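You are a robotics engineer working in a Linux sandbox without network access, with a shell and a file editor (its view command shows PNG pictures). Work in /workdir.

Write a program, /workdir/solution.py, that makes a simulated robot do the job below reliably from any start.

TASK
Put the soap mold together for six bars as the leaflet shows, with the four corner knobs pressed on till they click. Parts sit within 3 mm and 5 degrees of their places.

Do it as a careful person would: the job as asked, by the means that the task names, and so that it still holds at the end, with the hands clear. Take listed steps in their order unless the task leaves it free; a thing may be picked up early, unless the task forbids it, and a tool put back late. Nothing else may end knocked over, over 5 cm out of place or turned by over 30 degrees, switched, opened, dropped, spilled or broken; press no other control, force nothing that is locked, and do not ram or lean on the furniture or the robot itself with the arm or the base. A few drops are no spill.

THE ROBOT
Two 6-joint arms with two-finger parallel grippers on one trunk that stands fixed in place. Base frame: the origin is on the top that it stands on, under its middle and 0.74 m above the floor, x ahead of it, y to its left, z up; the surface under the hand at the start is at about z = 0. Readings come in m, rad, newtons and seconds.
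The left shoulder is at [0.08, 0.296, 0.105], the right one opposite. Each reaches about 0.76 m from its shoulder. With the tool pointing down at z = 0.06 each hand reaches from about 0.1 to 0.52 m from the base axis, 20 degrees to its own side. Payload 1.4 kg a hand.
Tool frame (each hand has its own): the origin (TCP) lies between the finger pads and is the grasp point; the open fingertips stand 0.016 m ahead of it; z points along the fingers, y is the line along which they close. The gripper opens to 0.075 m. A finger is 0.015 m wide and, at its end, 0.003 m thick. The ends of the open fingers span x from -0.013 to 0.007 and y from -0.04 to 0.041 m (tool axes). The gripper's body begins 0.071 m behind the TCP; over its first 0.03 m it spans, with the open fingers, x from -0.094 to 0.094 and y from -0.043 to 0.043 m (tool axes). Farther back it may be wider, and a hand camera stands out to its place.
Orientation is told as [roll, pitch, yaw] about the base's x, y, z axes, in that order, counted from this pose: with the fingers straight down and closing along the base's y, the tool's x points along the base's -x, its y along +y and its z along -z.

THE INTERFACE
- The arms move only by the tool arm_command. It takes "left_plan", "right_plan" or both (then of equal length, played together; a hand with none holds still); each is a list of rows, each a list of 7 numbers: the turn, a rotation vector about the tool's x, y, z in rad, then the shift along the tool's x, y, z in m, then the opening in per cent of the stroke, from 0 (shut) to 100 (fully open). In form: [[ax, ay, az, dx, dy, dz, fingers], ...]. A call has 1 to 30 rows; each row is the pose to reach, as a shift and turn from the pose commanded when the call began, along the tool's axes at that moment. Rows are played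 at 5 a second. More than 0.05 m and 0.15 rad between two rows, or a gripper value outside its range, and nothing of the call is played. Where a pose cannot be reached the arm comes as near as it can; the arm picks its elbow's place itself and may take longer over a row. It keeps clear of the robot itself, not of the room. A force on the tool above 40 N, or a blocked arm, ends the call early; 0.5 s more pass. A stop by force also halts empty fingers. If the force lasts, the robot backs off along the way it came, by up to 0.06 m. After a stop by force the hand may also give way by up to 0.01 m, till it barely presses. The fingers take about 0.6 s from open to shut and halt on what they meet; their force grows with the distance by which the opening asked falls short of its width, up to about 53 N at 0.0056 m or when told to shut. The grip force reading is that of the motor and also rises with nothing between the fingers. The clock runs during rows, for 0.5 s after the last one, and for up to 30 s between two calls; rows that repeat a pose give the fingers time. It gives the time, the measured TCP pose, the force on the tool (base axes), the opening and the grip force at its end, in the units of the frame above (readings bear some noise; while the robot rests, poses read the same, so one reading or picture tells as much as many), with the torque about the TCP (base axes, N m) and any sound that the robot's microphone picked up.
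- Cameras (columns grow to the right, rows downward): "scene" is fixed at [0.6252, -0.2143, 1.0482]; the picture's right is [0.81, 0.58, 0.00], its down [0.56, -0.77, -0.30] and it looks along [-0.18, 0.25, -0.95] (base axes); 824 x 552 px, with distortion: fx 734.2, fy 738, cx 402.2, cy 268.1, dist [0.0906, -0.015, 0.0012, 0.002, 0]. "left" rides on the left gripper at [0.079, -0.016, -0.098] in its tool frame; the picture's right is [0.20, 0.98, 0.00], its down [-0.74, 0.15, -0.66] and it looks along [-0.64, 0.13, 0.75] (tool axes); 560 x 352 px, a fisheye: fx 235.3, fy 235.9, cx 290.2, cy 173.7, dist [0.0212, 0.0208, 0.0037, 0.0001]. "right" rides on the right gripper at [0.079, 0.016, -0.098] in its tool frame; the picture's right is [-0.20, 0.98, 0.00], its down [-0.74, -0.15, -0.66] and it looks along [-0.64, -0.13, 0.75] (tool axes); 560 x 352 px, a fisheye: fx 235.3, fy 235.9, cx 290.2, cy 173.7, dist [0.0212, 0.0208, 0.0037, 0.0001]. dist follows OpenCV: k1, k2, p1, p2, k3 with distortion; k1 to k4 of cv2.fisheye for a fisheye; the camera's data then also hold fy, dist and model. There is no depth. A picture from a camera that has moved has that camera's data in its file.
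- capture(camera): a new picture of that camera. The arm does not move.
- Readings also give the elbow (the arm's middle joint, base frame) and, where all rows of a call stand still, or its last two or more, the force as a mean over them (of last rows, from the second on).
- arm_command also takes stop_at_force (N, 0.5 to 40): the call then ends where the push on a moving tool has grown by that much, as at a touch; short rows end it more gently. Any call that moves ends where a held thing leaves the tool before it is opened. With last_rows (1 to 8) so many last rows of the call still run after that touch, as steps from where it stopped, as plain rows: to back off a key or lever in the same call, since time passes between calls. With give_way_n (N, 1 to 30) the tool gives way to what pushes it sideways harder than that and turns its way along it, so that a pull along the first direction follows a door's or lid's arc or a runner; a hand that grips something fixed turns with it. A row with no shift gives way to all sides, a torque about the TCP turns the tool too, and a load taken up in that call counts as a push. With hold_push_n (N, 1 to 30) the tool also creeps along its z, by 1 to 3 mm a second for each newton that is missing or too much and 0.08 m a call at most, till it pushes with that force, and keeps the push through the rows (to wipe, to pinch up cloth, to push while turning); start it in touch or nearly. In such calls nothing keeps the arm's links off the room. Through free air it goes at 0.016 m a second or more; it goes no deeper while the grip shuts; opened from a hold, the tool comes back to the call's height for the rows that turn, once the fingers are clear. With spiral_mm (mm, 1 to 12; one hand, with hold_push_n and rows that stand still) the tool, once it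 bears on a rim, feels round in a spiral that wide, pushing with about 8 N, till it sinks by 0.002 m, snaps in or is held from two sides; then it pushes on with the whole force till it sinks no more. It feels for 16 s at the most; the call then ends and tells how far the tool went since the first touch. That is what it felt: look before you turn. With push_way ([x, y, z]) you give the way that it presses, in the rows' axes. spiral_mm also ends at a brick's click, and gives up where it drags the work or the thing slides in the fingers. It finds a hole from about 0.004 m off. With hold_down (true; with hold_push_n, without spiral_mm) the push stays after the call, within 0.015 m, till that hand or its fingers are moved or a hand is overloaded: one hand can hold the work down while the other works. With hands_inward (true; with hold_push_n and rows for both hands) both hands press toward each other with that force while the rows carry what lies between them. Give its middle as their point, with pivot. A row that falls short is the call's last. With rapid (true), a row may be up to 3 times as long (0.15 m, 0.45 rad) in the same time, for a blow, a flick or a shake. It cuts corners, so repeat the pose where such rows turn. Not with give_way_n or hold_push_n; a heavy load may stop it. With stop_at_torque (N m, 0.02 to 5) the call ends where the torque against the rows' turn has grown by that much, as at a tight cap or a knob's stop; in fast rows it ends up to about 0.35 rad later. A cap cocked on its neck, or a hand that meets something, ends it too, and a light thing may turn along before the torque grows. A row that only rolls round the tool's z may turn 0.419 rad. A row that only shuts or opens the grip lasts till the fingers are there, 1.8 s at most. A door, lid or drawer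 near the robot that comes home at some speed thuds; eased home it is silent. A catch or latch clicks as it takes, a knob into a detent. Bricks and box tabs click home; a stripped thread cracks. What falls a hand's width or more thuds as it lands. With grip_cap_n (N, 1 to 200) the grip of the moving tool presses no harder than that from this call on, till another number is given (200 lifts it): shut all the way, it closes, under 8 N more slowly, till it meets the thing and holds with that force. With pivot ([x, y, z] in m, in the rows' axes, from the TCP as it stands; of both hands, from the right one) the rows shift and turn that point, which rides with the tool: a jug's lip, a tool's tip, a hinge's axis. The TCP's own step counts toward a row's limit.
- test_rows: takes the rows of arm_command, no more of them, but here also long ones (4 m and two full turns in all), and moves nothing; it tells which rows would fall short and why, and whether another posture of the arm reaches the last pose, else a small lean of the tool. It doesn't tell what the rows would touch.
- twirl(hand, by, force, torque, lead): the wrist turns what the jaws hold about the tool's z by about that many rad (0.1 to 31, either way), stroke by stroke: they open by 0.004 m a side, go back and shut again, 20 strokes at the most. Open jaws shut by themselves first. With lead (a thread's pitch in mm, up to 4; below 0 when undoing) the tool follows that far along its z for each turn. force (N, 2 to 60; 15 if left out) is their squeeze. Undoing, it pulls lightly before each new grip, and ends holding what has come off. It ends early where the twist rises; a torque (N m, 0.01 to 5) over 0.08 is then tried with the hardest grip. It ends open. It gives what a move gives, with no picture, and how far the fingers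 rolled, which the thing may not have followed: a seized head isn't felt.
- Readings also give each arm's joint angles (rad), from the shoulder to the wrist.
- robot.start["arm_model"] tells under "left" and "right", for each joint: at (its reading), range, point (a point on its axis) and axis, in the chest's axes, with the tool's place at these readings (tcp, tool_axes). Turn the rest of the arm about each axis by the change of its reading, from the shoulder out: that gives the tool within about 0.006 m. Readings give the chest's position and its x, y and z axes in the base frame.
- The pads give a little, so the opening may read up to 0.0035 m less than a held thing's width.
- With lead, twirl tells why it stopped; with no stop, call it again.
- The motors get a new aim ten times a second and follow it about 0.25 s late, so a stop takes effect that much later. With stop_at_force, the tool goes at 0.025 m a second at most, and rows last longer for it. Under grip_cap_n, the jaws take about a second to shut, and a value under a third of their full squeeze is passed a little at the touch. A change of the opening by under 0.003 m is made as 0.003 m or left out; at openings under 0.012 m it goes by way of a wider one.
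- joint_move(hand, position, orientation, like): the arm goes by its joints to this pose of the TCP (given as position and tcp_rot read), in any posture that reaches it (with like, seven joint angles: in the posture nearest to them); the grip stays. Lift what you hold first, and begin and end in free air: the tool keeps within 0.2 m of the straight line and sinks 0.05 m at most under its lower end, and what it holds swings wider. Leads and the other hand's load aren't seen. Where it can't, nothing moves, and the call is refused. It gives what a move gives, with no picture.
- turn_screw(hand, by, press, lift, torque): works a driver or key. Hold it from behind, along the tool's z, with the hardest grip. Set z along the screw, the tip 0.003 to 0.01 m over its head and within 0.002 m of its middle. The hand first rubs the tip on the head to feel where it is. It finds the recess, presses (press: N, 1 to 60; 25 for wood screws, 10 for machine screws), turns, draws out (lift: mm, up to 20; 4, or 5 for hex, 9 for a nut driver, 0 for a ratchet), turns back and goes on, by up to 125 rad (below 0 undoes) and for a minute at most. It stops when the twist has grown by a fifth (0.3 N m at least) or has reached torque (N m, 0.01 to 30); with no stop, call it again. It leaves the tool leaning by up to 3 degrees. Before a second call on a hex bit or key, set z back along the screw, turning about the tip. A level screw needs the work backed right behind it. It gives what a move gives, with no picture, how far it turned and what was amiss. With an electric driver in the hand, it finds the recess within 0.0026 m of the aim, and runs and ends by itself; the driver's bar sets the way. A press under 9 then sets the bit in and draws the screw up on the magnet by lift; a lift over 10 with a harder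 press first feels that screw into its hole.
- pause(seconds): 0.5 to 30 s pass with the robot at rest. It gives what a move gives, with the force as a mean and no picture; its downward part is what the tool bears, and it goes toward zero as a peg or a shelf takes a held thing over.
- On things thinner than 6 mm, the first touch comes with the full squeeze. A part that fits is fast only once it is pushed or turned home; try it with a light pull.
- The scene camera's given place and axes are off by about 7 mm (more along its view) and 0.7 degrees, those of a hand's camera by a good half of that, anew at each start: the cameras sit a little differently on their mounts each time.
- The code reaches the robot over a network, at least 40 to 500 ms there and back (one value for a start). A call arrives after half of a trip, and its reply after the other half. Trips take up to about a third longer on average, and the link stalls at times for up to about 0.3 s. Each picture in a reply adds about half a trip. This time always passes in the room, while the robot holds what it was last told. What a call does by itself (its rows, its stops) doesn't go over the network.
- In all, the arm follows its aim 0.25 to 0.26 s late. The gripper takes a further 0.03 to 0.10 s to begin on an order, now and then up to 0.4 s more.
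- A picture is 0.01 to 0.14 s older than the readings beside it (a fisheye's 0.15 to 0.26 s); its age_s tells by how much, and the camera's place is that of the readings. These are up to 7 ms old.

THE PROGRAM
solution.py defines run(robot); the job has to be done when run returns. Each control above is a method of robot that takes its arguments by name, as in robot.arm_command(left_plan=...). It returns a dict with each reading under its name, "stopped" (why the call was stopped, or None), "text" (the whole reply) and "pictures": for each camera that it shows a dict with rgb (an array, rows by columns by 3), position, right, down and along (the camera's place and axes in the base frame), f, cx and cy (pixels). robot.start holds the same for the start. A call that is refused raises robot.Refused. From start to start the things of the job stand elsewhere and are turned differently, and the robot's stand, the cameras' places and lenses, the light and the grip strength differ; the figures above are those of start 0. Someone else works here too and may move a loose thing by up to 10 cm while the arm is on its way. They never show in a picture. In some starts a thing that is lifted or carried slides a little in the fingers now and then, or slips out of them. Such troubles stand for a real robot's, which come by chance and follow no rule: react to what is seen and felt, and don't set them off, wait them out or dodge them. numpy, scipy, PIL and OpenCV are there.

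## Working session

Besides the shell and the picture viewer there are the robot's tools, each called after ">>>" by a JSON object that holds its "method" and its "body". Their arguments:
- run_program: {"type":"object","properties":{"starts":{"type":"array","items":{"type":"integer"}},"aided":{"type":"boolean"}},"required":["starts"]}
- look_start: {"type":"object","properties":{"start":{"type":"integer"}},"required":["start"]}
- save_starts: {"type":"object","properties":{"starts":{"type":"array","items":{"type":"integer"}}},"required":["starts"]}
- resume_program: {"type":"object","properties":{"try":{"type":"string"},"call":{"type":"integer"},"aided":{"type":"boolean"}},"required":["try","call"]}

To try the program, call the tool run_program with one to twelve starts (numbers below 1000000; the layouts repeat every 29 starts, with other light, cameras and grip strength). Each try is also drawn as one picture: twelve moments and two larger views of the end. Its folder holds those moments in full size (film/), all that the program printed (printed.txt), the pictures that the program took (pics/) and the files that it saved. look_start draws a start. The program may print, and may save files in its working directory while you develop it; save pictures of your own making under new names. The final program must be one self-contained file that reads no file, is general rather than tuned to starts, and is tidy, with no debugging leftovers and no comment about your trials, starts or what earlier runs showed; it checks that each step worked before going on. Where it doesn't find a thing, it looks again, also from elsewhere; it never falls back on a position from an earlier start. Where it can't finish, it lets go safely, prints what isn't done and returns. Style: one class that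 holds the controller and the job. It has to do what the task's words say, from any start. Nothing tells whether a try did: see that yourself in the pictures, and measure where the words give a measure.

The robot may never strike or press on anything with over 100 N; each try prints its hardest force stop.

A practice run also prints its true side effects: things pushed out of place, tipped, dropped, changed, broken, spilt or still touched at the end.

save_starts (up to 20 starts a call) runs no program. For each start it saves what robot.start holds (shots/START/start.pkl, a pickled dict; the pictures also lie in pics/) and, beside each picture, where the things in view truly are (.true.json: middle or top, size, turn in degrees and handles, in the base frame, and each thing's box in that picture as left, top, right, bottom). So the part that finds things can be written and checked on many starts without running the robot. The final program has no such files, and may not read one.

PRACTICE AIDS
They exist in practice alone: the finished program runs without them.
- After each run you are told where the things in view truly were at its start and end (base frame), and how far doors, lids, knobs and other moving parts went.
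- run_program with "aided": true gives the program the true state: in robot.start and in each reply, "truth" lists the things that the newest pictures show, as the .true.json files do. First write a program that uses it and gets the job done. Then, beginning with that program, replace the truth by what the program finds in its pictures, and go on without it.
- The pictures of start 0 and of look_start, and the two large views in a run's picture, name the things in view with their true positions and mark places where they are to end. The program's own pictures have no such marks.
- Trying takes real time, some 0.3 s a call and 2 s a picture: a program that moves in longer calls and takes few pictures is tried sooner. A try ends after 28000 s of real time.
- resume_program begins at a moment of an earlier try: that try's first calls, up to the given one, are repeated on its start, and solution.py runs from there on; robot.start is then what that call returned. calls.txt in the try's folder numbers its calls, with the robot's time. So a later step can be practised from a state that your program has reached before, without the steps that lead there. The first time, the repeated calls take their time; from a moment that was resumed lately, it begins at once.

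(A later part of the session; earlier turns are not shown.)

>>> {"method": "run_program", "body": {"starts": [2,9,13,0,4], "aided": true}}

```text
start 2: the program ran to its end; ended at 128 s after 74 calls; force stops 0; side effects: mold knob3 is still touched; picture: runs/013_start2/film.png
truly, at the start (base frame, m): soap mold base middle [0.32, 0.205, 0.042], turned -1.0 degrees; long mold wall middle [0.338, -0.102, 0.035], turned -91.0 degrees; short mold wall middle [0.438, 0.547, 0.035], turned 0.0 degrees; cross divider middle [0.438, 0.443, 0.045], turned 0.0 degrees; long mold wall middle [0.408, -0.103, 0.035], turned -91.0 degrees; short mold wall middle [0.438, 0.495, 0.035], turned 0.0 degrees; cross divider middle [0.438, 0.391, 0.045], turned 0.0 degrees; long divider middle [0.478, -0.105, 0.035], turned -91.0 degrees; corner knob middle [0.31, 0.58, 0.019], turned -180.0 degrees; corner knob middle [0.328, 0.495, 0.019], turned -90.0 degrees; corner knob middle [0.308, 0.372, 0.019], turned 5.0 degrees; corner knob middle [0.353, 0.352, 0.015], turned 112.0 degrees; teal washcloth middle [0.355, -0.28, 0.023], its own corners [[0.35, -0.289, 0.003], [0.463, -0.302, 0.005], [0.404, -0.333, 0.036], [0.226, -0.307, 0.003]], 26% lying open; parts board middle [0.403, -0.103, 0.012], turned -91.0 degrees; parts board middle [0.393, 0.475, 0.012], turned -90.0 degrees
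truly, at the end (base frame, m): soap mold base middle [0.328, 0.179, 0.042], turned 13.0 degrees; long mold wall middle [0.338, -0.102, 0.035], turned -91.0 degrees; short mold wall middle [0.44, 0.553, 0.035], turned 0.0 degrees; cross divider middle [0.439, 0.452, 0.045], turned 0.0 degrees; long mold wall middle [0.408, -0.103, 0.035], turned -91.0 degrees; short mold wall middle [0.439, 0.501, 0.035], turned 0.0 degrees; cross divider middle [0.439, 0.4, 0.045], turned 0.0 degrees; long divider middle [0.478, -0.105, 0.035], turned -91.0 degrees; corner knob middle [0.311, 0.586, 0.019], turned 180.0 degrees; corner knob middle [0.329, 0.5, 0.019], turned -90.0 degrees; corner knob middle [0.403, 0.254, 0.081], turned -19.0 degrees; corner knob middle [0.38, 0.352, 0.014], turned 72.0 degrees; parts board middle [0.394, 0.482, 0.012], turned -90.0 degrees; teal washcloth middle [0.355, -0.28, 0.023], its own corners [[0.35, -0.289, 0.003], [0.463, -0.302, 0.005], [0.404, -0.333, 0.036], [0.226, -0.307, 0.003]], 26% lying open; soap mold leaflet middle [0.64, 0.231, 0.133], turned -90.0 degrees; parts board middle [0.403, -0.103, 0.012], turned -91.0 degrees
RuntimeError: the left hand has not got hold of the knob 2

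start 9: the program ran to its end; ended at 126 s after 67 calls; force stops 0; side effects: none; picture: runs/013_start9/film.png
truly, at the start (base frame, m): soap mold base middle [0.494, 0.001, 0.042], turned -112.0 degrees; long mold wall middle [0.766, 0.041, 0.035], turned 0.0 degrees; short mold wall middle [0.153, 0.138, 0.035], turned 90.0 degrees; cross divider middle [0.257, 0.138, 0.045], turned 90.0 degrees; long mold wall middle [0.766, 0.111, 0.035], turned 0.0 degrees; short mold wall middle [0.205, 0.138, 0.035], turned 90.0 degrees; cross divider middle [0.309, 0.138, 0.045], turned 90.0 degrees; long divider middle [0.765, 0.181, 0.035], turned 0.0 degrees; corner knob middle [0.126, -0.007, 0.019], turned -67.0 degrees; corner knob middle [0.093, 0.047, 0.014], turned 84.0 degrees; corner knob middle [0.113, 0.143, 0.019], turned -32.0 degrees; corner knob middle [0.349, 0.154, 0.015], turned -1.0 degrees; soap mold leaflet middle [0.492, 0.344, 0.133], turned 1.0 degrees; parts board middle [0.225, 0.093, 0.012], turned 0.0 degrees
truly, at the end (base frame, m): soap mold base middle [0.381, -0.158, 0.042], turned -140.0 degrees; long mold wall middle [0.766, 0.041, 0.035], turned 0.0 degrees; short mold wall middle [0.153, 0.138, 0.035], turned 90.0 degrees; cross divider middle [0.257, 0.138, 0.045], turned 90.0 degrees; long mold wall middle [0.766, 0.111, 0.035], turned 0.0 degrees; short mold wall middle [0.205, 0.138, 0.035], turned 90.0 degrees; cross divider middle [0.309, 0.138, 0.045], turned 90.0 degrees; long divider middle [0.765, 0.181, 0.035], turned 0.0 degrees; corner knob middle [0.348, -0.259, 0.081], turned -133.0 degrees; corner knob middle [0.093, 0.047, 0.014], turned 84.0 degrees; corner knob middle [0.113, 0.143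, 0.019], turned -32.0 degrees; corner knob middle [0.349, 0.154, 0.015], turned -1.0 degrees; parts board middle [0.225, 0.093, 0.012], turned 0.0 degrees
RuntimeError: the knob 2 is not where it was expected

start 13: the program ran to its end; ended at 366 s after 192 calls; force stops 0; side effects: none; picture: runs/013_start13/film.png
truly, at the start (base frame, m): soap mold base middle [0.48, 0.008, 0.042], turned -106.0 degrees; long mold wall middle [0.758, 0.029, 0.035], turned 9.0 degrees; short mold wall middle [0.153, 0.138, 0.035], turned 90.0 degrees; cross divider middle [0.257, 0.138, 0.045], turned 90.0 degrees; long mold wall middle [0.747, 0.098, 0.035], turned 9.0 degrees; short mold wall middle [0.205, 0.138, 0.035], turned 90.0 degrees; cross divider middle [0.309, 0.138, 0.045], turned 90.0 degrees; long divider middle [0.736, 0.167, 0.035], turned 9.0 degrees; corner knob middle [0.117, 0.181, 0.019], turned -150.0 degrees; corner knob middle [0.249, 0.036, 0.019], turned 72.0 degrees; corner knob middle [0.09, 0.079, 0.014], turned -87.0 degrees; corner knob middle [0.348, -0.007, 0.015], turned 71.0 degrees; soap mold leaflet middle [0.5, 0.343, 0.133], turned 0.0 degrees; parts board middle [0.225, 0.093, 0.012], turned 0.0 degrees; parts board middle [0.748, 0.093, 0.012], turned 9.0 degrees
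truly, at the end (base frame, m): soap mold base middle [0.413, -0.148, 0.042], turned -126.0 degrees; long mold wall middle [0.758, 0.029, 0.035], turned 9.0 degrees; short mold wall middle [0.15, 0.134, 0.035], turned 91.0 degrees; cross divider middle [0.256, 0.136, 0.045], turned 91.0 degrees; long mold wall middle [0.747, 0.098, 0.035], turned 9.0 degrees; short mold wall middle [0.202, 0.134, 0.035], turned 91.0 degrees; cross divider middle [0.305, 0.137, 0.045], turned 91.0 degrees; long divider middle [0.736, 0.167, 0.035], turned 9.0 degrees; corner knob middle [0.112, 0.176, 0.019], turned -149.0 degrees; corner knob middle [0.405, -0.253, 0.081], turned 19.0 degrees; corner knob middle [0.315, -0.187, 0.081], turned -99.0 degrees; corner knob middle [0.422, -0.042, 0.081], turned 60.0 degrees; parts board middle [0.222, 0.091, 0.012], turned 1.0 degrees; soap mold leaflet middle [0.5, 0.343, 0.133], turned 0.0 degrees
RuntimeError: the right hand has not got hold of the knob 0

start 0: the program ran to its end; ended at 130 s after 57 calls; force stops 0; side effects: none; picture: runs/013_start0/film.png
truly, at the start (base frame, m): soap mold base middle [0.538, -0.007, 0.042], turned -95.0 degrees; long mold wall middle [0.779, 0.03, 0.035], turned 2.0 degrees; short mold wall middle [0.157, 0.139, 0.035], turned 86.0 degrees; cross divider middle [0.26, 0.131, 0.045], turned 86.0 degrees; long mold wall middle [0.776, 0.1, 0.035], turned 2.0 degrees; short mold wall middle [0.208, 0.135, 0.035], turned 86.0 degrees; cross divider middle [0.312, 0.127, 0.045], turned 86.0 degrees; long divider middle [0.773, 0.17, 0.035], turned 2.0 degrees; corner knob middle [0.145, -0.006, 0.019], turned 118.0 degrees; corner knob middle [0.2, 0.025, 0.019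], turned -4.0 degrees; corner knob middle [0.117, 0.109, 0.019], turned 144.0 degrees; corner knob middle [0.352, 0.142, 0.015], turned 154.0 degrees; soap mold leaflet middle [0.491, 0.348, 0.133], turned 0.0 degrees; parts board middle [0.225, 0.089, 0.012], turned -4.0 degrees; parts board middle [0.776, 0.095, 0.012], turned 2.0 degrees
truly, at the end (base frame, m): soap mold base middle [0.423, -0.163, 0.042], turned -35.0 degrees; long mold wall middle [0.775, 0.032, 0.035], turned 3.0 degrees; short mold wall middle [0.146, 0.143, 0.035], turned 77.0 degrees; cross divider middle [0.248, 0.123, 0.045], turned 78.0 degrees; long mold wall middle [0.771, 0.102, 0.035], turned 3.0 degrees; short mold wall middle [0.197, 0.133, 0.035], turned 78.0 degrees; cross divider middle [0.3, 0.114, 0.045], turned 78.0 degrees; long divider middle [0.621, 0.179, 0.032], turned 2.0 degrees; corner knob middle [0.122, -0.001, 0.019], turned 111.0 degrees; corner knob middle [0.179, 0.024, 0.019], turned -11.0 degrees; corner knob middle [0.106, 0.116, 0.019], turned 137.0 degrees; corner knob middle [0.351, 0.135, 0.013], turned 168.0 degrees; parts board middle [0.772, 0.097, 0.012], turned 3.0 degrees; soap mold leaflet middle [0.491, 0.348, 0.133], turned 0.0 degrees; teal washcloth middle [0.98, 0.055, 0.023], its own corners [[0.989, 0.05, 0.003], [1.002, 0.163, 0.005], [1.033, 0.104, 0.036], [1.007, -0.074, 0.003]], 26% lying open
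RuntimeError: the long divider 2 is not where it was expected

start 4: the program ran to its end; ended at 100 s after 44 calls; force stops 0; side effects: none; picture: runs/013_start4/film.png
truly, at the start (base frame, m): soap mold base middle [0.539, 0.015, 0.042], turned -109.0 degrees; long mold wall middle [0.775, 0.028, 0.035], turned 0.0 degrees; short mold wall middle [0.153, 0.138, 0.035], turned 90.0 degrees; cross divider middle [0.257, 0.138, 0.045], turned 90.0 degrees; long mold wall middle [0.775, 0.098, 0.035], turned 0.0 degrees; short mold wall middle [0.205, 0.138, 0.035], turned 90.0 degrees; cross divider middle [0.309, 0.138, 0.045], turned 90.0 degrees; long divider middle [0.775, 0.168, 0.035], turned 0.0 degrees; corner knob middle [0.347, 0.076, 0.016], turned -94.0 degrees; corner knob middle [0.35, 0.172, 0.014], turned 63.0 degrees; corner knob middle [0.203, 0.035, 0.019], turned -15.0 degrees; corner knob middle [0.103, 0.157, 0.015], turned -118.0 degrees; soap mold leaflet middle [0.455, 0.339, 0.133], turned -2.0 degrees; parts board middle [0.225, 0.093, 0.012], turned 0.0 degrees; parts board middle [0.775, 0.093, 0.012], turned 0.0 degrees
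truly, at the end (base frame, m): soap mold base middle [0.374, -0.185, 0.042], turned -55.0 degrees; long mold wall middle [0.771, 0.029, 0.035], turned 1.0 degrees; short mold wall middle [0.139, 0.141, 0.035], turned 81.0 degrees; cross divider middle [0.242, 0.127, 0.045], turned 81.0 degrees; long mold wall middle [0.77, 0.099, 0.035], turned 1.0 degrees; short mold wall middle [0.191, 0.133, 0.035], turned 81.0 degrees; cross divider middle [0.294, 0.122, 0.045], turned 81.0 degrees; long divider middle [0.606, 0.159, 0.031], turned -1.0 degrees; corner knob middle [0.347, 0.067, 0.009], turned -84.0 degrees; corner knob middle [0.349, 0.167, 0.013], turned 73.0 degrees; corner knob middle [0.179, 0.031, 0.019], turned -23.0 degrees; corner knob middle [0.088, 0.161, 0.014], turned -98.0 degrees; parts board middle [0.771, 0.094, 0.012], turned 1.0 degrees; soap mold leaflet middle [0.455, 0.339, 0.133], turned -2.0 degrees; teal washcloth middle [0.98, 0.055, 0.023], its own corners [[0.989, 0.05, 0.003], [1.002, 0.163, 0.005], [1.033, 0.104, 0.036], [1.007, -0.074, 0.003]], 26% lying open
RuntimeError: the long divider 2 is not where it was expected
```

```bash
cd /workdir && ls && wc -l src/*.py && cat dev/build.sh && cat dev/hook.py && cat dev/exk.py
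```

```text
__pycache__
dev
pics
runs
shots
solution.py
src
start0
  473 src/a_head.py
  379 src/b_see.py
  214 src/c_move.py
  452 src/d_job.py
    4 src/e_tail.py
 1522 total
#!/bin/bash
cd /workdir
if [ "$1" = final ]; then cat src/[a-e]_*.py > solution.py; else cat src/[a-e]_*.py dev/hook.py $1 > solution.py; fi
python3 -m py_compile solution.py && wc -l solution.py


# ======== development hooks ========
import time as _time, traceback as _tb, pickle as _pk
np.set_printoptions(precision=3, suppress=True, linewidth=170)
cv2.setNumThreads(1)
_LOG = open('log.txt', 'w')
def log(*a):
    print(*a, file=_LOG, flush=True)
def _overlay(m, pic, names, s=2):
    im = cv2.resize(np.uint8(pic.rgb[:, :, ::-1]), None, fx=s, fy=s, interpolation=cv2.INTER_CUBIC)
    for k, n in enumerate(names):
        p, st = m.outline(pic, n)
        if len(p):
            for u in m.imaged(pic, n, p, st).pixels:
                cv2.circle(im, (int((u[0] + .5) * s), int((u[1] + .5) * s)), 1,
                           [(0, 0, 255), (255, 0, 0), (0, 255, 255), (255, 0, 255)][k % 4], -1)
    return im
class _Rob:
    def __init__(s, r):
        s.r, s.start, s.Refused, s.n, s.truth = r, r.start, r.Refused, 0, r.start.get('truth')
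    def __getattr__(s, k):
        f = getattr(s.r, k)
        def g(**kw):
            rep = f(**kw)
            s.n += 1
            if 'truth' in rep: s.truth = rep['truth']
            extra = [l for l in rep.get('text', '').split('\n') if any(w in l.lower() for w in ('sound', 'heard', 'click', 'thud', 'microph', 'short', 'slip'))]
            if extra or rep.get('stopped'): log(f'   #{s.n} {k}', rep.get('stopped'), extra)
            return rep
        return g
_Base = MoldAssembler
class MoldAssembler(_Base):
    count = 0
    def __init__(self, robot):
        _Base.__init__(self, _Rob(robot))
    def snap(self, camera):
        pic = _Base.snap(self, camera)
        pic.n = self.robot.n
        return pic
    def dump(self, tag):
        d = {k: v for k, v in self.__dict__.items() if k not in ('robot',)}
        d['frames'] = {k: Data(slot=f.slot, parent=f.parent, rest=f.rest, shape=next((('P', a) for a, b in PLATES.items() if b is f.shape), None) or next((('S', a) for a, b in SHAPES.items() if b is f.shape), None) or (('K', 0) if f.shape is KNOB else None)) for k, f in self.frames.items()}
        _pk.dump(d, open(f'state_{tag}.pkl', 'wb'))
    def match(self, picture, names):
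        if getattr(picture, 'dumped', 0) == 0 and DUMP:
            picture.dumped = 1
            self.dump(f'{picture.n:03d}')
            _pk.dump((picture.camera, picture.lens, names), open(f'pic_{picture.n:03d}.pkl', 'wb'))
        return _Base.match(self, picture, names)
    def learn(self, picture, names, fit=None):
        fit = fit or self.match(picture, names)
        good = _Base.learn(self, picture, names, fit)
        log(f'  #{picture.n} t={self.reading["clock"]:.0f} {picture.camera}:', ' '.join(f'{n.replace(" ", "_")}={fit.quality[n]:.2f}/{fit.counts[n]}' for n in names if fit.counts[n] > 7))
        cv2.imwrite(f'o{picture.n:03d}.jpg', _overlay(self, picture, names))
        return good
    def look(self, hand, *needed, **kw):
        try:
            return _Base.look(self, hand, *needed, **kw)
        except RuntimeError:
            log('  look failed', needed)
            raise
def _traced(name):
    f = getattr(_Base, name)
    def g(self, *a, **k):
        t = _time.process_time()
        log(f'> {name} #{self.robot.n} t={self.reading["clock"]:.0f}', [x for x in a if isinstance(x, (str, int, float))])
        r = f(self, *a, **k)
        if name in ('bring_base', 'bring_board', 'return_board'):
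            for n in SHAPES:
                if n in self.frames: log('    ', n, self.pose(n)[:3, 3], round(yaw_of(self.pose(n)) / DEG, 1))
            for h in SIDE: log('     bias', h, (self.bias(h) / DEG).round(1))
        return r
    setattr(MoldAssembler, name, g)
for _n in ('survey', 'bring_base', 'bring_board', 'fit_plate', 'insert', 'reach_for', 'close_on', 'fit_knob', 'return_board', 'press', 'lay_flat', 'recover', 'inspect'):
    if hasattr(_Base, _n): _traced(_n)
DUMP = True
def run(robot):
    m = MoldAssembler(robot)
    try:
        m.run()
    except Exception:
        log(_tb.format_exc())
        print(_tb.format_exc().split('\n')[-2])
        for c in ('scene', 'left', 'right'):
            p = m.snap(c)
            cv2.imwrite(f'fail_{c}.jpg', _overlay(m, p, m.things()))
    import resource; log('rss', resource.getrusage(0).ru_maxrss // 1024, 'calls', m.robot.n, 'clock', m.reading['clock'], 'cpu', _time.process_time())
def _only_knobs(self):
    self.prepare(); self.survey()
    for name in self.things():
        if name[:-2] in PLATES and self.frames[name].parent == 'long board': self.frames[name].shape = None
    self.bring_base()
    for _ in range(6):
        if not self.free_seats('knob'): break
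        self.fit_knob()
MoldAssembler.run = _only_knobs
import os
if int(os.getcwd().split('start')[-1]) not in (2, 9, 13, 6): MoldAssembler.run = _Base.run
```

```bash
cd /workdir && cat src/a_head.py
```

```text
"""Puts the six-bar soap mold together: long walls, short walls, long divider, cross dividers, corner knobs.

Everything the cameras see is matched edge by edge against a model of the parts. One Kalman filter holds the poses
of the things together with the errors of the arms and cameras, so each look also calibrates the arm that took it.
"""
from itertools import product
from types import SimpleNamespace as Data

import cv2
import numpy as np
from numpy.linalg import inv, norm
from scipy.spatial.transform import Rotation

MM, DEG = 1e-3, np.pi / 180
X, Y, Z = 0, 1, 2
EYE = np.eye(4)
SIGNS = (-1, 1)


# ---------------------------------------------------------------- poses (all of these also take stacks of poses)

def shift(x=0., y=0., z=0.):
    place = np.stack(np.broadcast_arrays(x, y, z), -1)
    pose = np.tile(EYE, place.shape[:-1] + (1, 1))
    pose[..., :3, 3] = place
    return pose


def spin(axis, angle):
    pose = np.tile(EYE, np.shape(angle) + (1, 1))
    i, j = (axis + 1) % 3, (axis + 2) % 3
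    pose[..., i, i] = pose[..., j, j] = np.cos(angle)
    pose[..., j, i] = np.sin(angle)
    pose[..., i, j] = -pose[..., j, i]
    return pose


def planar(x, y, yaw, z=0.):
    return shift(x, y, z) @ spin(Z, yaw)


def from_vector(vector):
    """The pose that a rotation vector followed by a position stands for."""
    pose = shift(*np.moveaxis(vector[..., 3:], -1, 0))
    pose[..., :3, :3] = Rotation.from_rotvec(vector[..., :3]).as_matrix()
    return pose


def to_vector(pose):
    return np.concatenate([Rotation.from_matrix(pose[..., :3, :3]).as_rotvec(), pose[..., :3, 3]], -1)


def carry(pose, points):
    return points @ pose[..., :3, :3].swapaxes(-1, -2) + pose[..., None, :3, 3]


def yaw_of(pose):
    return np.arctan2(pose[..., 1, 0], pose[..., 0, 0])


def wrap(angle, period=2 * np.pi):
    return (angle + period / 2) % period - period / 2


def between(start, end, share):
    """Poses on the straight way from start to end."""
    return start @ from_vector(np.multiply.outer(share, to_vector(inv(start) @ end)))


def spread(turn, move):
    """Standard deviations of a pose, from degrees about and millimetres along its axes."""
    return np.r_[np.broadcast_to(turn, 3) * DEG, np.broadcast_to(move, 3) * MM]


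# ---------------------------------------------------------------- the arms

SIDE = {'left': 1, 'right': -1}
DOWN = np.diag([-1., 1., -1., 1.])
AXES = [Z, Y, Y, Y, X, Z]
LINKS = [shift(0.02), shift(z=0.264), shift(-0.06, 0, 0.245), shift(z=0.074), shift(z=0.0353), shift(0.044, 0, 0.131)]
LOWEST = np.array([-2.58, -1.535, 0.3, -1.535, -1.535, -2.059])
HIGHEST = np.array([2.58, 2.059, 3.054, 1.535, 1.535, 2.059])
STIFFNESS = np.array([80, 80, 80, 10, 10, 10])


def root_of(hand):
    return np.array([0.06, 0.3 * SIDE[hand], 0.105])


def pointing(yaw, tilt):
    """The tool turned to a heading and tipped that far forward from straight down."""
    return spin(Z, yaw) @ spin(Y, -np.asarray(tilt)) @ DOWN


def arm_frames(hand, joints):
    """The frames of the six joints and of the tool."""
    pose, frames = shift(*root_of(hand)), []
    for index, (axis, link) in enumerate(zip(AXES, LINKS)):
        frames.append(pose @ spin(axis, joints[..., index]))
        pose = frames[-1] @ link
    return np.stack(frames + [pose], -3)


def joints_for(hand, pose):
    """Elbow-up joint angles for a tool pose; out of reach, those of the stretched arm."""
    wrist = pose[..., :3, 3] - 0.1663 * pose[..., :3, Z] - 0.044 * pose[..., :3, X] - root_of(hand)
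    heading = np.arctan2(wrist[..., Y], wrist[..., X])
    turn = spin(Z, -heading) @ pose
    pitch = np.arctan2(turn[..., 0, 2], turn[..., 2, 2]) % (2 * np.pi)
    out = np.hypot(wrist[..., X], wrist[..., Y]) - 0.02 - 0.074 * np.sin(pitch)
    up = wrist[..., Z] - 0.074 * np.cos(pitch)
    upper, fore = 0.264, np.hypot(0.245, 0.06)
    bend = np.arccos(np.clip((out ** 2 + up ** 2 - upper ** 2 - fore ** 2) / (2 * upper * fore), -1, 1))
    shoulder = np.arctan2(out, up) - np.arctan2(fore * np.sin(bend), upper + fore * np.cos(bend))
    elbow = bend + np.arctan2(0.06, 0.245)
    return np.stack([heading, shoulder, elbow, pitch - shoulder - elbow, -np.arcsin(np.clip(turn[..., 1, 2], -1, 1)),
                     np.arctan2(turn[..., 1, 0], turn[..., 1, 1])], -1)


def windup(hand, joints, point, force):
    """How far the soft joints have to be commanded beyond their place to push with a force at a point."""
    links = arm_frames(hand, joints)
    return np.cross(links[range(6), :3, AXES], point - links[:6, :3, 3]) @ force / STIFFNESS


def slack(joints):
    """How far the tightest joint is from its limit; the elbow counts half, as it straightens fast."""
    return np.minimum((joints - LOWEST) * [1, 1, 0.5, 1, 1, 1], HIGHEST - joints).min(-1)


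def gripper_boxes(gap):
    """The fingers, slice by slice, and the gripper's body, in the tool frame."""
    slices = ((16, 6, -6, 3), (6, -6, -16, 6), (-6, -18, -26, 11), (-18, -30, -36, 17), (-30, -44, -48, 24),
              (-44, -60, -54, 25))
    fingers = [(far, 8, side * gap / MM / 2, side * (gap / MM / 2 + thick), back, front)
               for front, back, far, thick in slices for side in SIGNS]
    return as_boxes(fingers + [(-94, 7, -45, 45, -100, -60)])


def arm_balls(hand, joints, gap):
    """Balls that cover an arm: their middles and radii, the fingers' first."""
    fingers = [(x, side * (gap / MM / 2 + y), z, radius) for side in SIGNS for x, y, z, radius in
               ((2, 1, 12, 4), (-4, 2, 2, 5), (3, 2, 2, 5), (-12, 4, -10, 7), (1, 4, -10, 7), (-22, 7, -24, 10),
                (-2, 7, -24, 10), (-34, 12, -44, 15), (-8, 12, -44, 15))]
    body = [(x, y, -84, 28) for x in (-72, -20) for y in (-24, 24)]
    camera = [(81, -16 * SIDE[hand], -101, 22), (45, -10 * SIDE[hand], -105, 14), (-44, 0, -128, 40)]
    links = {6: fingers + body + camera, 4: [(0, 0, 0, 42)], 3: [(0, 0, 0, 42)],
             2: [(0, 0, 0, 50), (-55, 0, 60, 42), (-60, 0, 120, 36), (-60, 0, 180, 36)],
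             1: [(0, 0, 130, 42), (0, 0, 195, 42)]}
    frames = arm_frames(hand, joints)
    middles = [carry(frames[..., link, :, :], np.array(balls)[:, :3] * MM) for link, balls in links.items()]
    return np.concatenate(middles, -2), np.array([ball[3] for balls in links.values() for ball in balls]) * MM


# ---------------------------------------------------------------- shapes (dimensions in millimetres)

def as_boxes(rows):
    """Rows of (x, x, y, y, z, z) as pairs of lowest and highest corners in metres."""
    return np.sort(np.array(rows, float).reshape(-1, 3, 2), 2).swapaxes(1, 2) * MM


def along_lines(lines, step=MM):
    """Points along line segments, with the step from each to the next."""
    points, steps = [], []
    for start, end in lines:
        count = max(1, round(norm(end - start) / step))
        points.append(start + np.outer((np.arange(count) + 0.5) / count, end - start))
        steps.append(np.tile((end - start) / count, (count, 1)))
    return np.concatenate(points), np.concatenate(steps)


def solid(rows, plain=()):
    """A union of boxes with points on its edges. The plain boxes only hide and obstruct."""
    boxes, unit, lines = as_boxes(rows), np.eye(3, dtype=bool), []
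    for (low, high), axis in product(boxes, range(3)):
        for pick in product((False, True), repeat=2):
            start = np.where(np.insert(pick, axis, False), high, low)
            lines.append((start, np.where(unit[axis], high, start)))
    points, steps = along_lines(lines)
    across = np.roll(steps > 0, 1, 1), np.roll(steps > 0, 2, 1)
    filled = 0
    for a, b in product(SIGNS, SIGNS):
        probe = (points + 0.1 * MM * (a * across[0] + b * across[1]))[:, None]
        filled = filled + ((probe > boxes[:, 0]) & (probe < boxes[:, 1])).all(2).any(1)
    edge = filled % 2 == 1
    return Data(points=points[edge], steps=steps[edge], boxes=as_boxes(list(rows) + list(plain)), kind='solid')


def wireframe(lines, rows=()):
    points, steps = along_lines(np.array(lines, float).reshape(-1, 2, 3) * MM)
    return Data(points=points, steps=steps, boxes=as_boxes(rows), kind='wire')


def plate(thickness, *bands):
    """An upright plate along x, standing on z = 0, from bands (x, x, z, z) that are mirrored about its middle."""
    shape = solid([(side * x0, side * x1, -thickness / 2, thickness / 2, z0, z1)
                   for x0, x1, z0, z1 in bands for side in SIGNS])
    shape.thickness, shape.half = thickness * MM, shape.boxes[..., X].max()
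    return shape


def base_shape():
    rows, pins = [(-110, 110, -76, 76, 3, 22)], []
    post = [(-6, 10, -6, 10)] + [fin for s in SIGNS for fin in ((-14, -6, 3.9 * s, 7.1 * s), (3.9 * s, 7.1 * s, -14, -6))]
    for a, b in product(SIGNS, SIGNS):
        rows += [(a * (90 + x0), a * (90 + x1), b * (56 + y0), b * (56 + y1), 22, 72.5) for x0, x1, y0, y1 in post]
        pins.append((a * 87, a * 93, b * 53, b * 59, 72.5, 83))
    return solid(rows, pins)


def leaflet_shape():
    """The leaflet's easel: the outline of its printed face, and steps that enclose it."""
    corners = [(-210, -90, 3), (210, -90, 3), (210, 55, 262), (-210, 55, 262)]
    steps = [(-210, 210, -97 + 147 * z / 265, 97, z, z + 26.5) for z in np.arange(10) * 26.5]
    return wireframe([corners[i - 1] + corners[i] for i in range(4)], steps)


def finger_shape(hand):
    """The outline of the open fingers as their own camera sees it."""
    lines = np.array([(-0.3, 37, 15.4, -51.3, 39.2, -48.8), (7.6, 40.8, 9, 7.3, 45.4, -15.2),
                      (7.8, 45.4, -15.4, 7.7, 61.5, -53.9), (-1.9, -34.5, 11.6, -42.1, -36.4, -34.4),
                      (8.8, -37.8, 7.9, 8.1, -42.2, -12.6), (8.8, -41, -12.6, 8.6, -55.4, -46.6),
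                      (7.4, -57.9, -47, 7.8, -57.9, -67.1), (6.5, -14.1, -63.7, 5.7, -2.7, -63.5),
                      (-0.9, 0.6, -70.2, -0.9, 28.7, -70.2), (9.7, 36.7, 9.1, 9.6, 39.3, 9.5),
                      (9.3, -37.6, 9.7, 8.9, -34.5, 10.3)])
    return wireframe(lines * np.tile([1, -SIDE[hand], 1], 2))


FLOOR, POST_TOP, PIN_TOP, BOARD_TOP = 22 * MM, 72.5 * MM, 83 * MM, 10 * MM
KNOB_RADIUS, KNOB_HALF = 14.5 * MM, 8.5 * MM
POSTS = np.array([(a * 90 * MM, b * 56 * MM, POST_TOP) for a, b in product(SIGNS, SIGNS)])
KNOB = Data(boxes=as_boxes([(-13.5, 13.5, -7, 7, -8.5, 8.5), (-7, 7, -13.5, 13.5, -8.5, 8.5),
                            (-11, 11, -11, 11, -8.5, 8.5)]), kind='knob')
KNOBS = [f'knob {index}' for index in range(4)]
PLATES = {
    'long wall': plate(6, (0, 83, 0, 35.7), (0, 26.35, 35.7, 50), (31.65, 83, 35.7, 50)),
    'short wall': plate(6, (0, 49, 0, 35.7), (2.65, 49, 35.7, 50)),
    'long divider': plate(4, (0, 86.3, 0, 24.6), (0, 26.4, 24.6, 50), (31.6, 86.3, 24.6, 50), (86.3, 93, 36.3, 50)),
    'cross divider': plate(4, (2.65, 52.15, 0, 25.8), (0, 52.15, 25.8, 50), (52.15, 59, 36.3, 50), (0, 16.8, 50, 70))}
STANDS = {
    'long board': [(kind, planar(0, y * MM, 0, BOARD_TOP)) for kind, y in
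                   (('long wall', -65), ('long wall', 5), ('long divider', 75))],
    'short board': [(kind, planar(x * MM, 45 * MM, 90 * DEG, BOARD_TOP)) for kind, x in
                    (('short wall', -72), ('short wall', -20), ('cross divider', 32), ('cross divider', 84))]}
SEATS = {
    'long wall': [planar(0, side * 56 * MM, 0, FLOOR) for side in SIGNS],
    'short wall': [planar(side * 90 * MM, 0, 90 * DEG, FLOOR) for side in SIGNS],
    'long divider': [planar(0, 0, 0, FLOOR)],
    'cross divider': [planar(side * 29 * MM, 0, 90 * DEG, FLOOR) for side in SIGNS],
    'knob': [shift(*post + [0, 0, KNOB_HALF]) for post in POSTS]}


def board_shape(name):
    """A parts board with the clips that its plates stand in."""
    rows = [(-115, 115, -120, 120, 0, 10)]
    for (kind, stand), a, b in product(STANDS[name], SIGNS, SIGNS):
        half = PLATES[kind].thickness / MM / 2
        clip = np.array([(a * 27.4, b * (half + 1.4), 0), (a * 42.6, b * (half + 7.2), 14)])
        rows.append((carry(stand, clip * MM) / MM).T.round(3).ravel())
    return solid(rows)


def knob_outline(eye):
    """Points on the edges of a knob that is seen from the eye, with their steps."""
    angles = np.linspace(0, 2 * np.pi, 90, endpoint=False)
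    outward = np.c_[np.cos(angles), np.sin(angles), 0 * angles]
    near = outward @ eye > KNOB_RADIUS
    points, steps = [], []
    for side in SIGNS:
        rim = outward[near | (side * eye[Z] > KNOB_HALF)]
        points.append(KNOB_RADIUS * rim + [0, 0, side * KNOB_HALF])
        steps.append(np.cross([0, 0, MM], rim))
    for flank in KNOB_RADIUS * outward[near != np.roll(near, 1)]:
        more = along_lines([(flank - [0, 0, KNOB_HALF], flank + [0, 0, KNOB_HALF])])
        points.append(more[0])
        steps.append(more[1])
    return np.concatenate(points), np.concatenate(steps)


def knob_height(tilt):
    """How high a knob's middle is over what it rests on."""
    return KNOB_RADIUS * abs(np.sin(tilt)) + KNOB_HALF * abs(np.cos(tilt))


def hidden(points, eye, boxes, skin=0.2 * MM):
    """Which of the points the boxes hide from the eye."""
    def crossed(ends, boxes):
        ray = (eye - ends)[:, None] + 1e-12
        a, b = (boxes[:, 0] + skin - ends[:, None]) / ray, (boxes[:, 1] - skin - ends[:, None]) / ray
        enter, leave = np.minimum(a, b).max(2), np.maximum(a, b).min(2)
        return ((enter < leave) & (leave > 0) & (enter < 1)).any(1)

    suspect = crossed(points, np.array([[boxes[:, 0].min(0), boxes[:, 1].max(0)]]))
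    suspect[suspect] = crossed(points[suspect], boxes)
    return suspect


def distance_to(boxes, points):
    """Signed distance from each point to the nearest box."""
    beyond = np.maximum(boxes[:, 0] - points[..., None, :], points[..., None, :] - boxes[:, 1])
    return (norm(np.maximum(beyond, 0), axis=-1) + np.minimum(beyond.max(-1), 0)).min(-1)


# ---------------------------------------------------------------- pictures

def camera_pose(shot):
    pose = shift(*shot['position'])
    pose[:3, :3] = Rotation.from_matrix(np.c_[shot['right'], shot['down'], shot['along']]).as_matrix()
    return pose


def develop(camera, shot):
    """A picture with its lens data and a smoothed copy in which dark and bright edges weigh more alike."""
    rgb = np.asarray(shot['rgb'], np.float32)
    return Data(camera=camera, lens=shot, rgb=rgb, size=np.array(rgb.shape[1::-1]), gaps=None, odds={},
                smooth=cv2.GaussianBlur(rgb, (0, 0), 0.7))


def project(picture, points):
    """Pixels of points that are given in the camera's frame."""
    lens = picture.lens
    k = lens['dist']
    x, y, z = np.moveaxis(points, -1, 0)
    if lens['model'] == 'fisheye':
        radius = np.hypot(x, y) + 1e-9
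        angle = np.arctan2(radius, z)
        square = np.minimum(angle * angle, 2.5)
        scale = angle * (1 + square * (k[0] + square * (k[1] + square * (k[2] + square * k[3])))) / radius
        u, v = x * scale, y * scale
    else:
        x, y = x / np.maximum(z, 1e-3), y / np.maximum(z, 1e-3)
        square = np.minimum(x * x + y * y, 1.5)
        scale = 1 + square * (k[0] + square * (k[1] + square * k[4]))
        u = x * scale + 2 * k[2] * x * y + k[3] * (square + 2 * x * x)
        v = y * scale + k[2] * (square + 2 * y * y) + 2 * k[3] * x * y
    return np.stack([lens['f'] * u + lens['cx'], lens['fy'] * v + lens['cy']], -1)


def in_view(picture, pixels):
    inside = ((pixels > 2) & (pixels < picture.size - 3)).all(-1)
    if picture.lens['model'] == 'fisheye':
        inside &= norm(pixels - [picture.lens['cx'], picture.lens['cy']], axis=-1) < 1.15 * picture.lens['f']
    return inside


def sample(image, pixels, how=cv2.INTER_LINEAR):
    return cv2.remap(image, pixels.astype(np.float32), None, how, borderMode=cv2.BORDER_REPLICATE)


def nearest_edges(picture, pixels, normals, reach):
    """For each pixel, how far along its normal the best edge lies, and how clear that edge is (0 to 1)."""
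    offsets = np.arange(-reach - 1, reach + 1.01, 0.5)
    line = pixels[:, None] + offsets[:, None] * normals[:, None]
    tangent = normals[:, None, ::-1] * [1, -1]
    profile = sum(sample(picture.smooth, line + side * tangent, cv2.INTER_CUBIC) for side in (-1, 0, 1)) / 3
    slope = np.sqrt(((profile[:, 2:] - profile[:, :-2]) ** 2).mean(2))
    before, peak, after, offsets = slope[:, :-2], slope[:, 1:-1], slope[:, 2:], offsets[2:-2]
    merit = np.where((peak > before) & (peak >= after), np.sqrt(peak), 0) * np.exp(-(offsets / reach) ** 2 / 0.72)
    best = np.arange(len(pixels)), merit.argmax(1)
    fine = 0.25 * (before - after)[best] / np.minimum((before - 2 * peak + after)[best], -1e-6)
    clear = np.clip((peak[best] - 1) / 5, 0, 1) * (merit[best] > 0)
    return offsets[best[1]] + np.clip(fine, -0.5, 0.5), clear


def edge_gaps(picture):
    """For eight directions of the normal, each pixel's distance to the next edge of about that direction."""
    if picture.gaps is None:
        image = cv2.GaussianBlur(picture.smooth, (0, 0), 0.8)
        dx, dy = cv2.Sobel(image, -1, 1, 0), cv2.Sobel(image, -1, 0, 1)
        edges = cv2.Canny(dx.astype(np.int16), dy.astype(np.int16), 14, 32, L2gradient=True) > 0
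        angle = np.arctan2(2 * (dx * dy).sum(2), (dx * dx - dy * dy).sum(2)) / 2
        picture.gaps = np.stack([
            cv2.distanceTransform(np.uint8(~edges | (abs(wrap(angle - k * np.pi / 8, np.pi)) > 0.36)), cv2.DIST_L2, 3)
            for k in range(8)])
    return picture.gaps


def edge_odds(picture, blur):
    """How much nearer than usual each pixel is to an edge of each direction."""
    if blur not in picture.odds:
        near = np.exp(-0.5 * (np.minimum(edge_gaps(picture), 50) / blur) ** 2)
        picture.odds[blur] = np.float16(near - 0.7 * np.stack([cv2.blur(layer, (41, 41)) for layer in near]))
    return picture.odds[blur]


def colour_cues(rgb, table):
    """Per pixel, how much it looks like the boards' wood, the walls' green, white plastic or print, and its darkness."""
    red, green, blue = np.moveaxis(np.float32(rgb / table), -1, 0) + 0.05
    grey = np.minimum(green, 1.15 * blue)
    paper = cv2.morphologyEx(grey, cv2.MORPH_CLOSE, np.ones((9, 9)))
    return {'wood': np.clip(np.minimum(red - blue, 4 * (red - green) + 0.2) / red / 0.4, 0, 1),
            'green': np.clip((green - np.maximum(red, blue)) / green / 0.12, 0, 1),
            'white': np.clip(np.log(np.minimum(red, grey)), -0.1, 0.5),
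            'print': np.clip((paper - grey) / paper / 0.15 - 0.3, 0, 1) * np.clip((paper - 0.95) / 0.15, 0, 1),
            'dark': -np.log(np.maximum(red, np.maximum(green, blue)))}


def rim_pattern(cue, height, half_x, half_y, width=0.015):
    """Patches (cue, height, x, y, half sizes, weight) that favour a rectangle which has the cue and ends there."""
    return [patch for side, out in product(SIGNS, SIGNS) for patch in (
        (cue, height, side * (half_x + out * width / 2), 0, width / 2, half_y, -out / 4),
        (cue, height, 0, side * (half_y + out * width / 2), half_x, width / 2, -out / 4))]


def board_pattern(name):
    walls = [(stand[:2, 3], abs(stand[:2, X]) * PLATES[kind].half + 0.006) for kind, stand in STANDS[name]
             if 'wall' in kind]
    return rim_pattern('wood', BOARD_TOP, 0.115, 0.12) + [('green', 0.045, *at, *half, 0.3) for at, half in walls]


PATTERNS = {
    'base': rim_pattern('white', FLOOR, 0.11, 0.076) + [('print', FLOOR, 0, 0, 0.12, 0.09, -0.5)],
    'long board': board_pattern('long board'),
    'short board': board_pattern('short board'),
    'leaflet': [('white', 0, 0, -0.09 - out * 0.01, 0.21, 0.01, -out) for out in SIGNS]
    + [('print', 0, 0, -0.135, 0.21, 0.04, -3)]
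    + [patch for z in (0.03, 0.06, 0.09, 0.15, 0.2) for patch in (
        ('print', z, 0, 0.555 * z - 0.097, 0.2, 0.016, 1), ('print', z, -0.24, 0.555 * z - 0.097, 0.025, 0.016, -0.2),
        ('print', z, 0.24, 0.555 * z - 0.097, 0.025, 0.016, -0.2))]}
SHAPES = {'base': base_shape(), 'long board': board_shape('long board'), 'short board': board_shape('short board'),
          'leaflet': leaflet_shape()}
PLAY, TOOL_PLAY = np.full(6, 0.3 * DEG), spread(0.1, 0.8)
IN_CLIPS = spread((1.5, 0.1, 0.5), (1.5, 0.6, 0.1))
GRIPPED, SLIPPED = spread((0.8, 0.4, 0.8), (0.8, 1, 0.8)), spread((2, 7, 2), (5, 1, 5))
IN_HAND, CREEP = spread((0.2, 0.05, 0.2), 0.2), spread((0, 0, 0.1), (0.2, 0.2, 0))
GOOD_FIT = 0.45

# ---------------------------------------------------------------- grips

TILTS = np.arange(25, 56, 5) * DEG
GRIP_AT = {'long wall': -0.048, 'short wall': -0.016, 'long divider': -0.05, 'cross divider': -0.03}
HALF_TURNS = spin(Z, np.array([0, np.pi]))
HOVER = 0.075
COMFORT = 0.2
PRESS_TILTS = np.arange(10, 36, 5) * DEG
KNOB_TILTS = np.arange(-35, 46, 5) * DEG
HEADINGS = np.arange(0, 360, 15) * DEG
KNOB_GAP = 0.046


def plate_grips(kind):
    """Tool poses in a plate's frame, by end and tilt. From there the hand camera sees along the plate."""
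    return HALF_TURNS[:, None] @ shift(GRIP_AT[kind], 0, 0.042) @ pointing(0, TILTS)


def heading_to(hand, places):
    away = places - root_of(hand)
    return np.arctan2(away[..., Y], away[..., X])


def pinching(places, headings, tilts, depth=3 * MM):
    """Tool poses that have the middle of a knob that deep between the fingertips."""
    return shift(*np.moveaxis(places, -1, 0)) @ pointing(headings, tilts) @ shift(-2 * MM, 0, depth - 16 * MM)


def rim_of(name):
    """Points round the foot of the base or of a board."""
    low, high = SHAPES[name].boxes[0]
    corners = np.array([(low[X], low[Y]), (high[X], low[Y]), (high[X], high[Y]), (low[X], high[Y])])
    corners = np.c_[corners, np.full(4, 0.008)]
    return np.r_[corners, along_lines(zip(corners, np.roll(corners, 1, 0)), 0.025)[0]]


def towed(base, post, moves, steps=8):
    """Where the base slides, step by step, while a post is moved straight: by (x, y, sense of the grip's twist)."""
    grip, yaw, poses = carry(base, post[None])[:, :2], np.full(len(moves), yaw_of(base)), []
    step = moves[:, :2] / steps
    for _ in range(steps):
        lever = spin(Z, yaw)[:, :2, :2] @ post[:2]
        trail = (lever[:, X] * step[:, Y] - lever[:, Y] * step[:, X]) / (0.13 ** 2 + post[:2] @ post[:2])
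        yaw, grip = yaw + trail + 1.2 * moves[:, 2] * norm(step, axis=1), grip + step
        poses.append(planar(*grip.T, yaw) @ shift(-post[X], -post[Y]))
    return np.stack(poses, 1)
```

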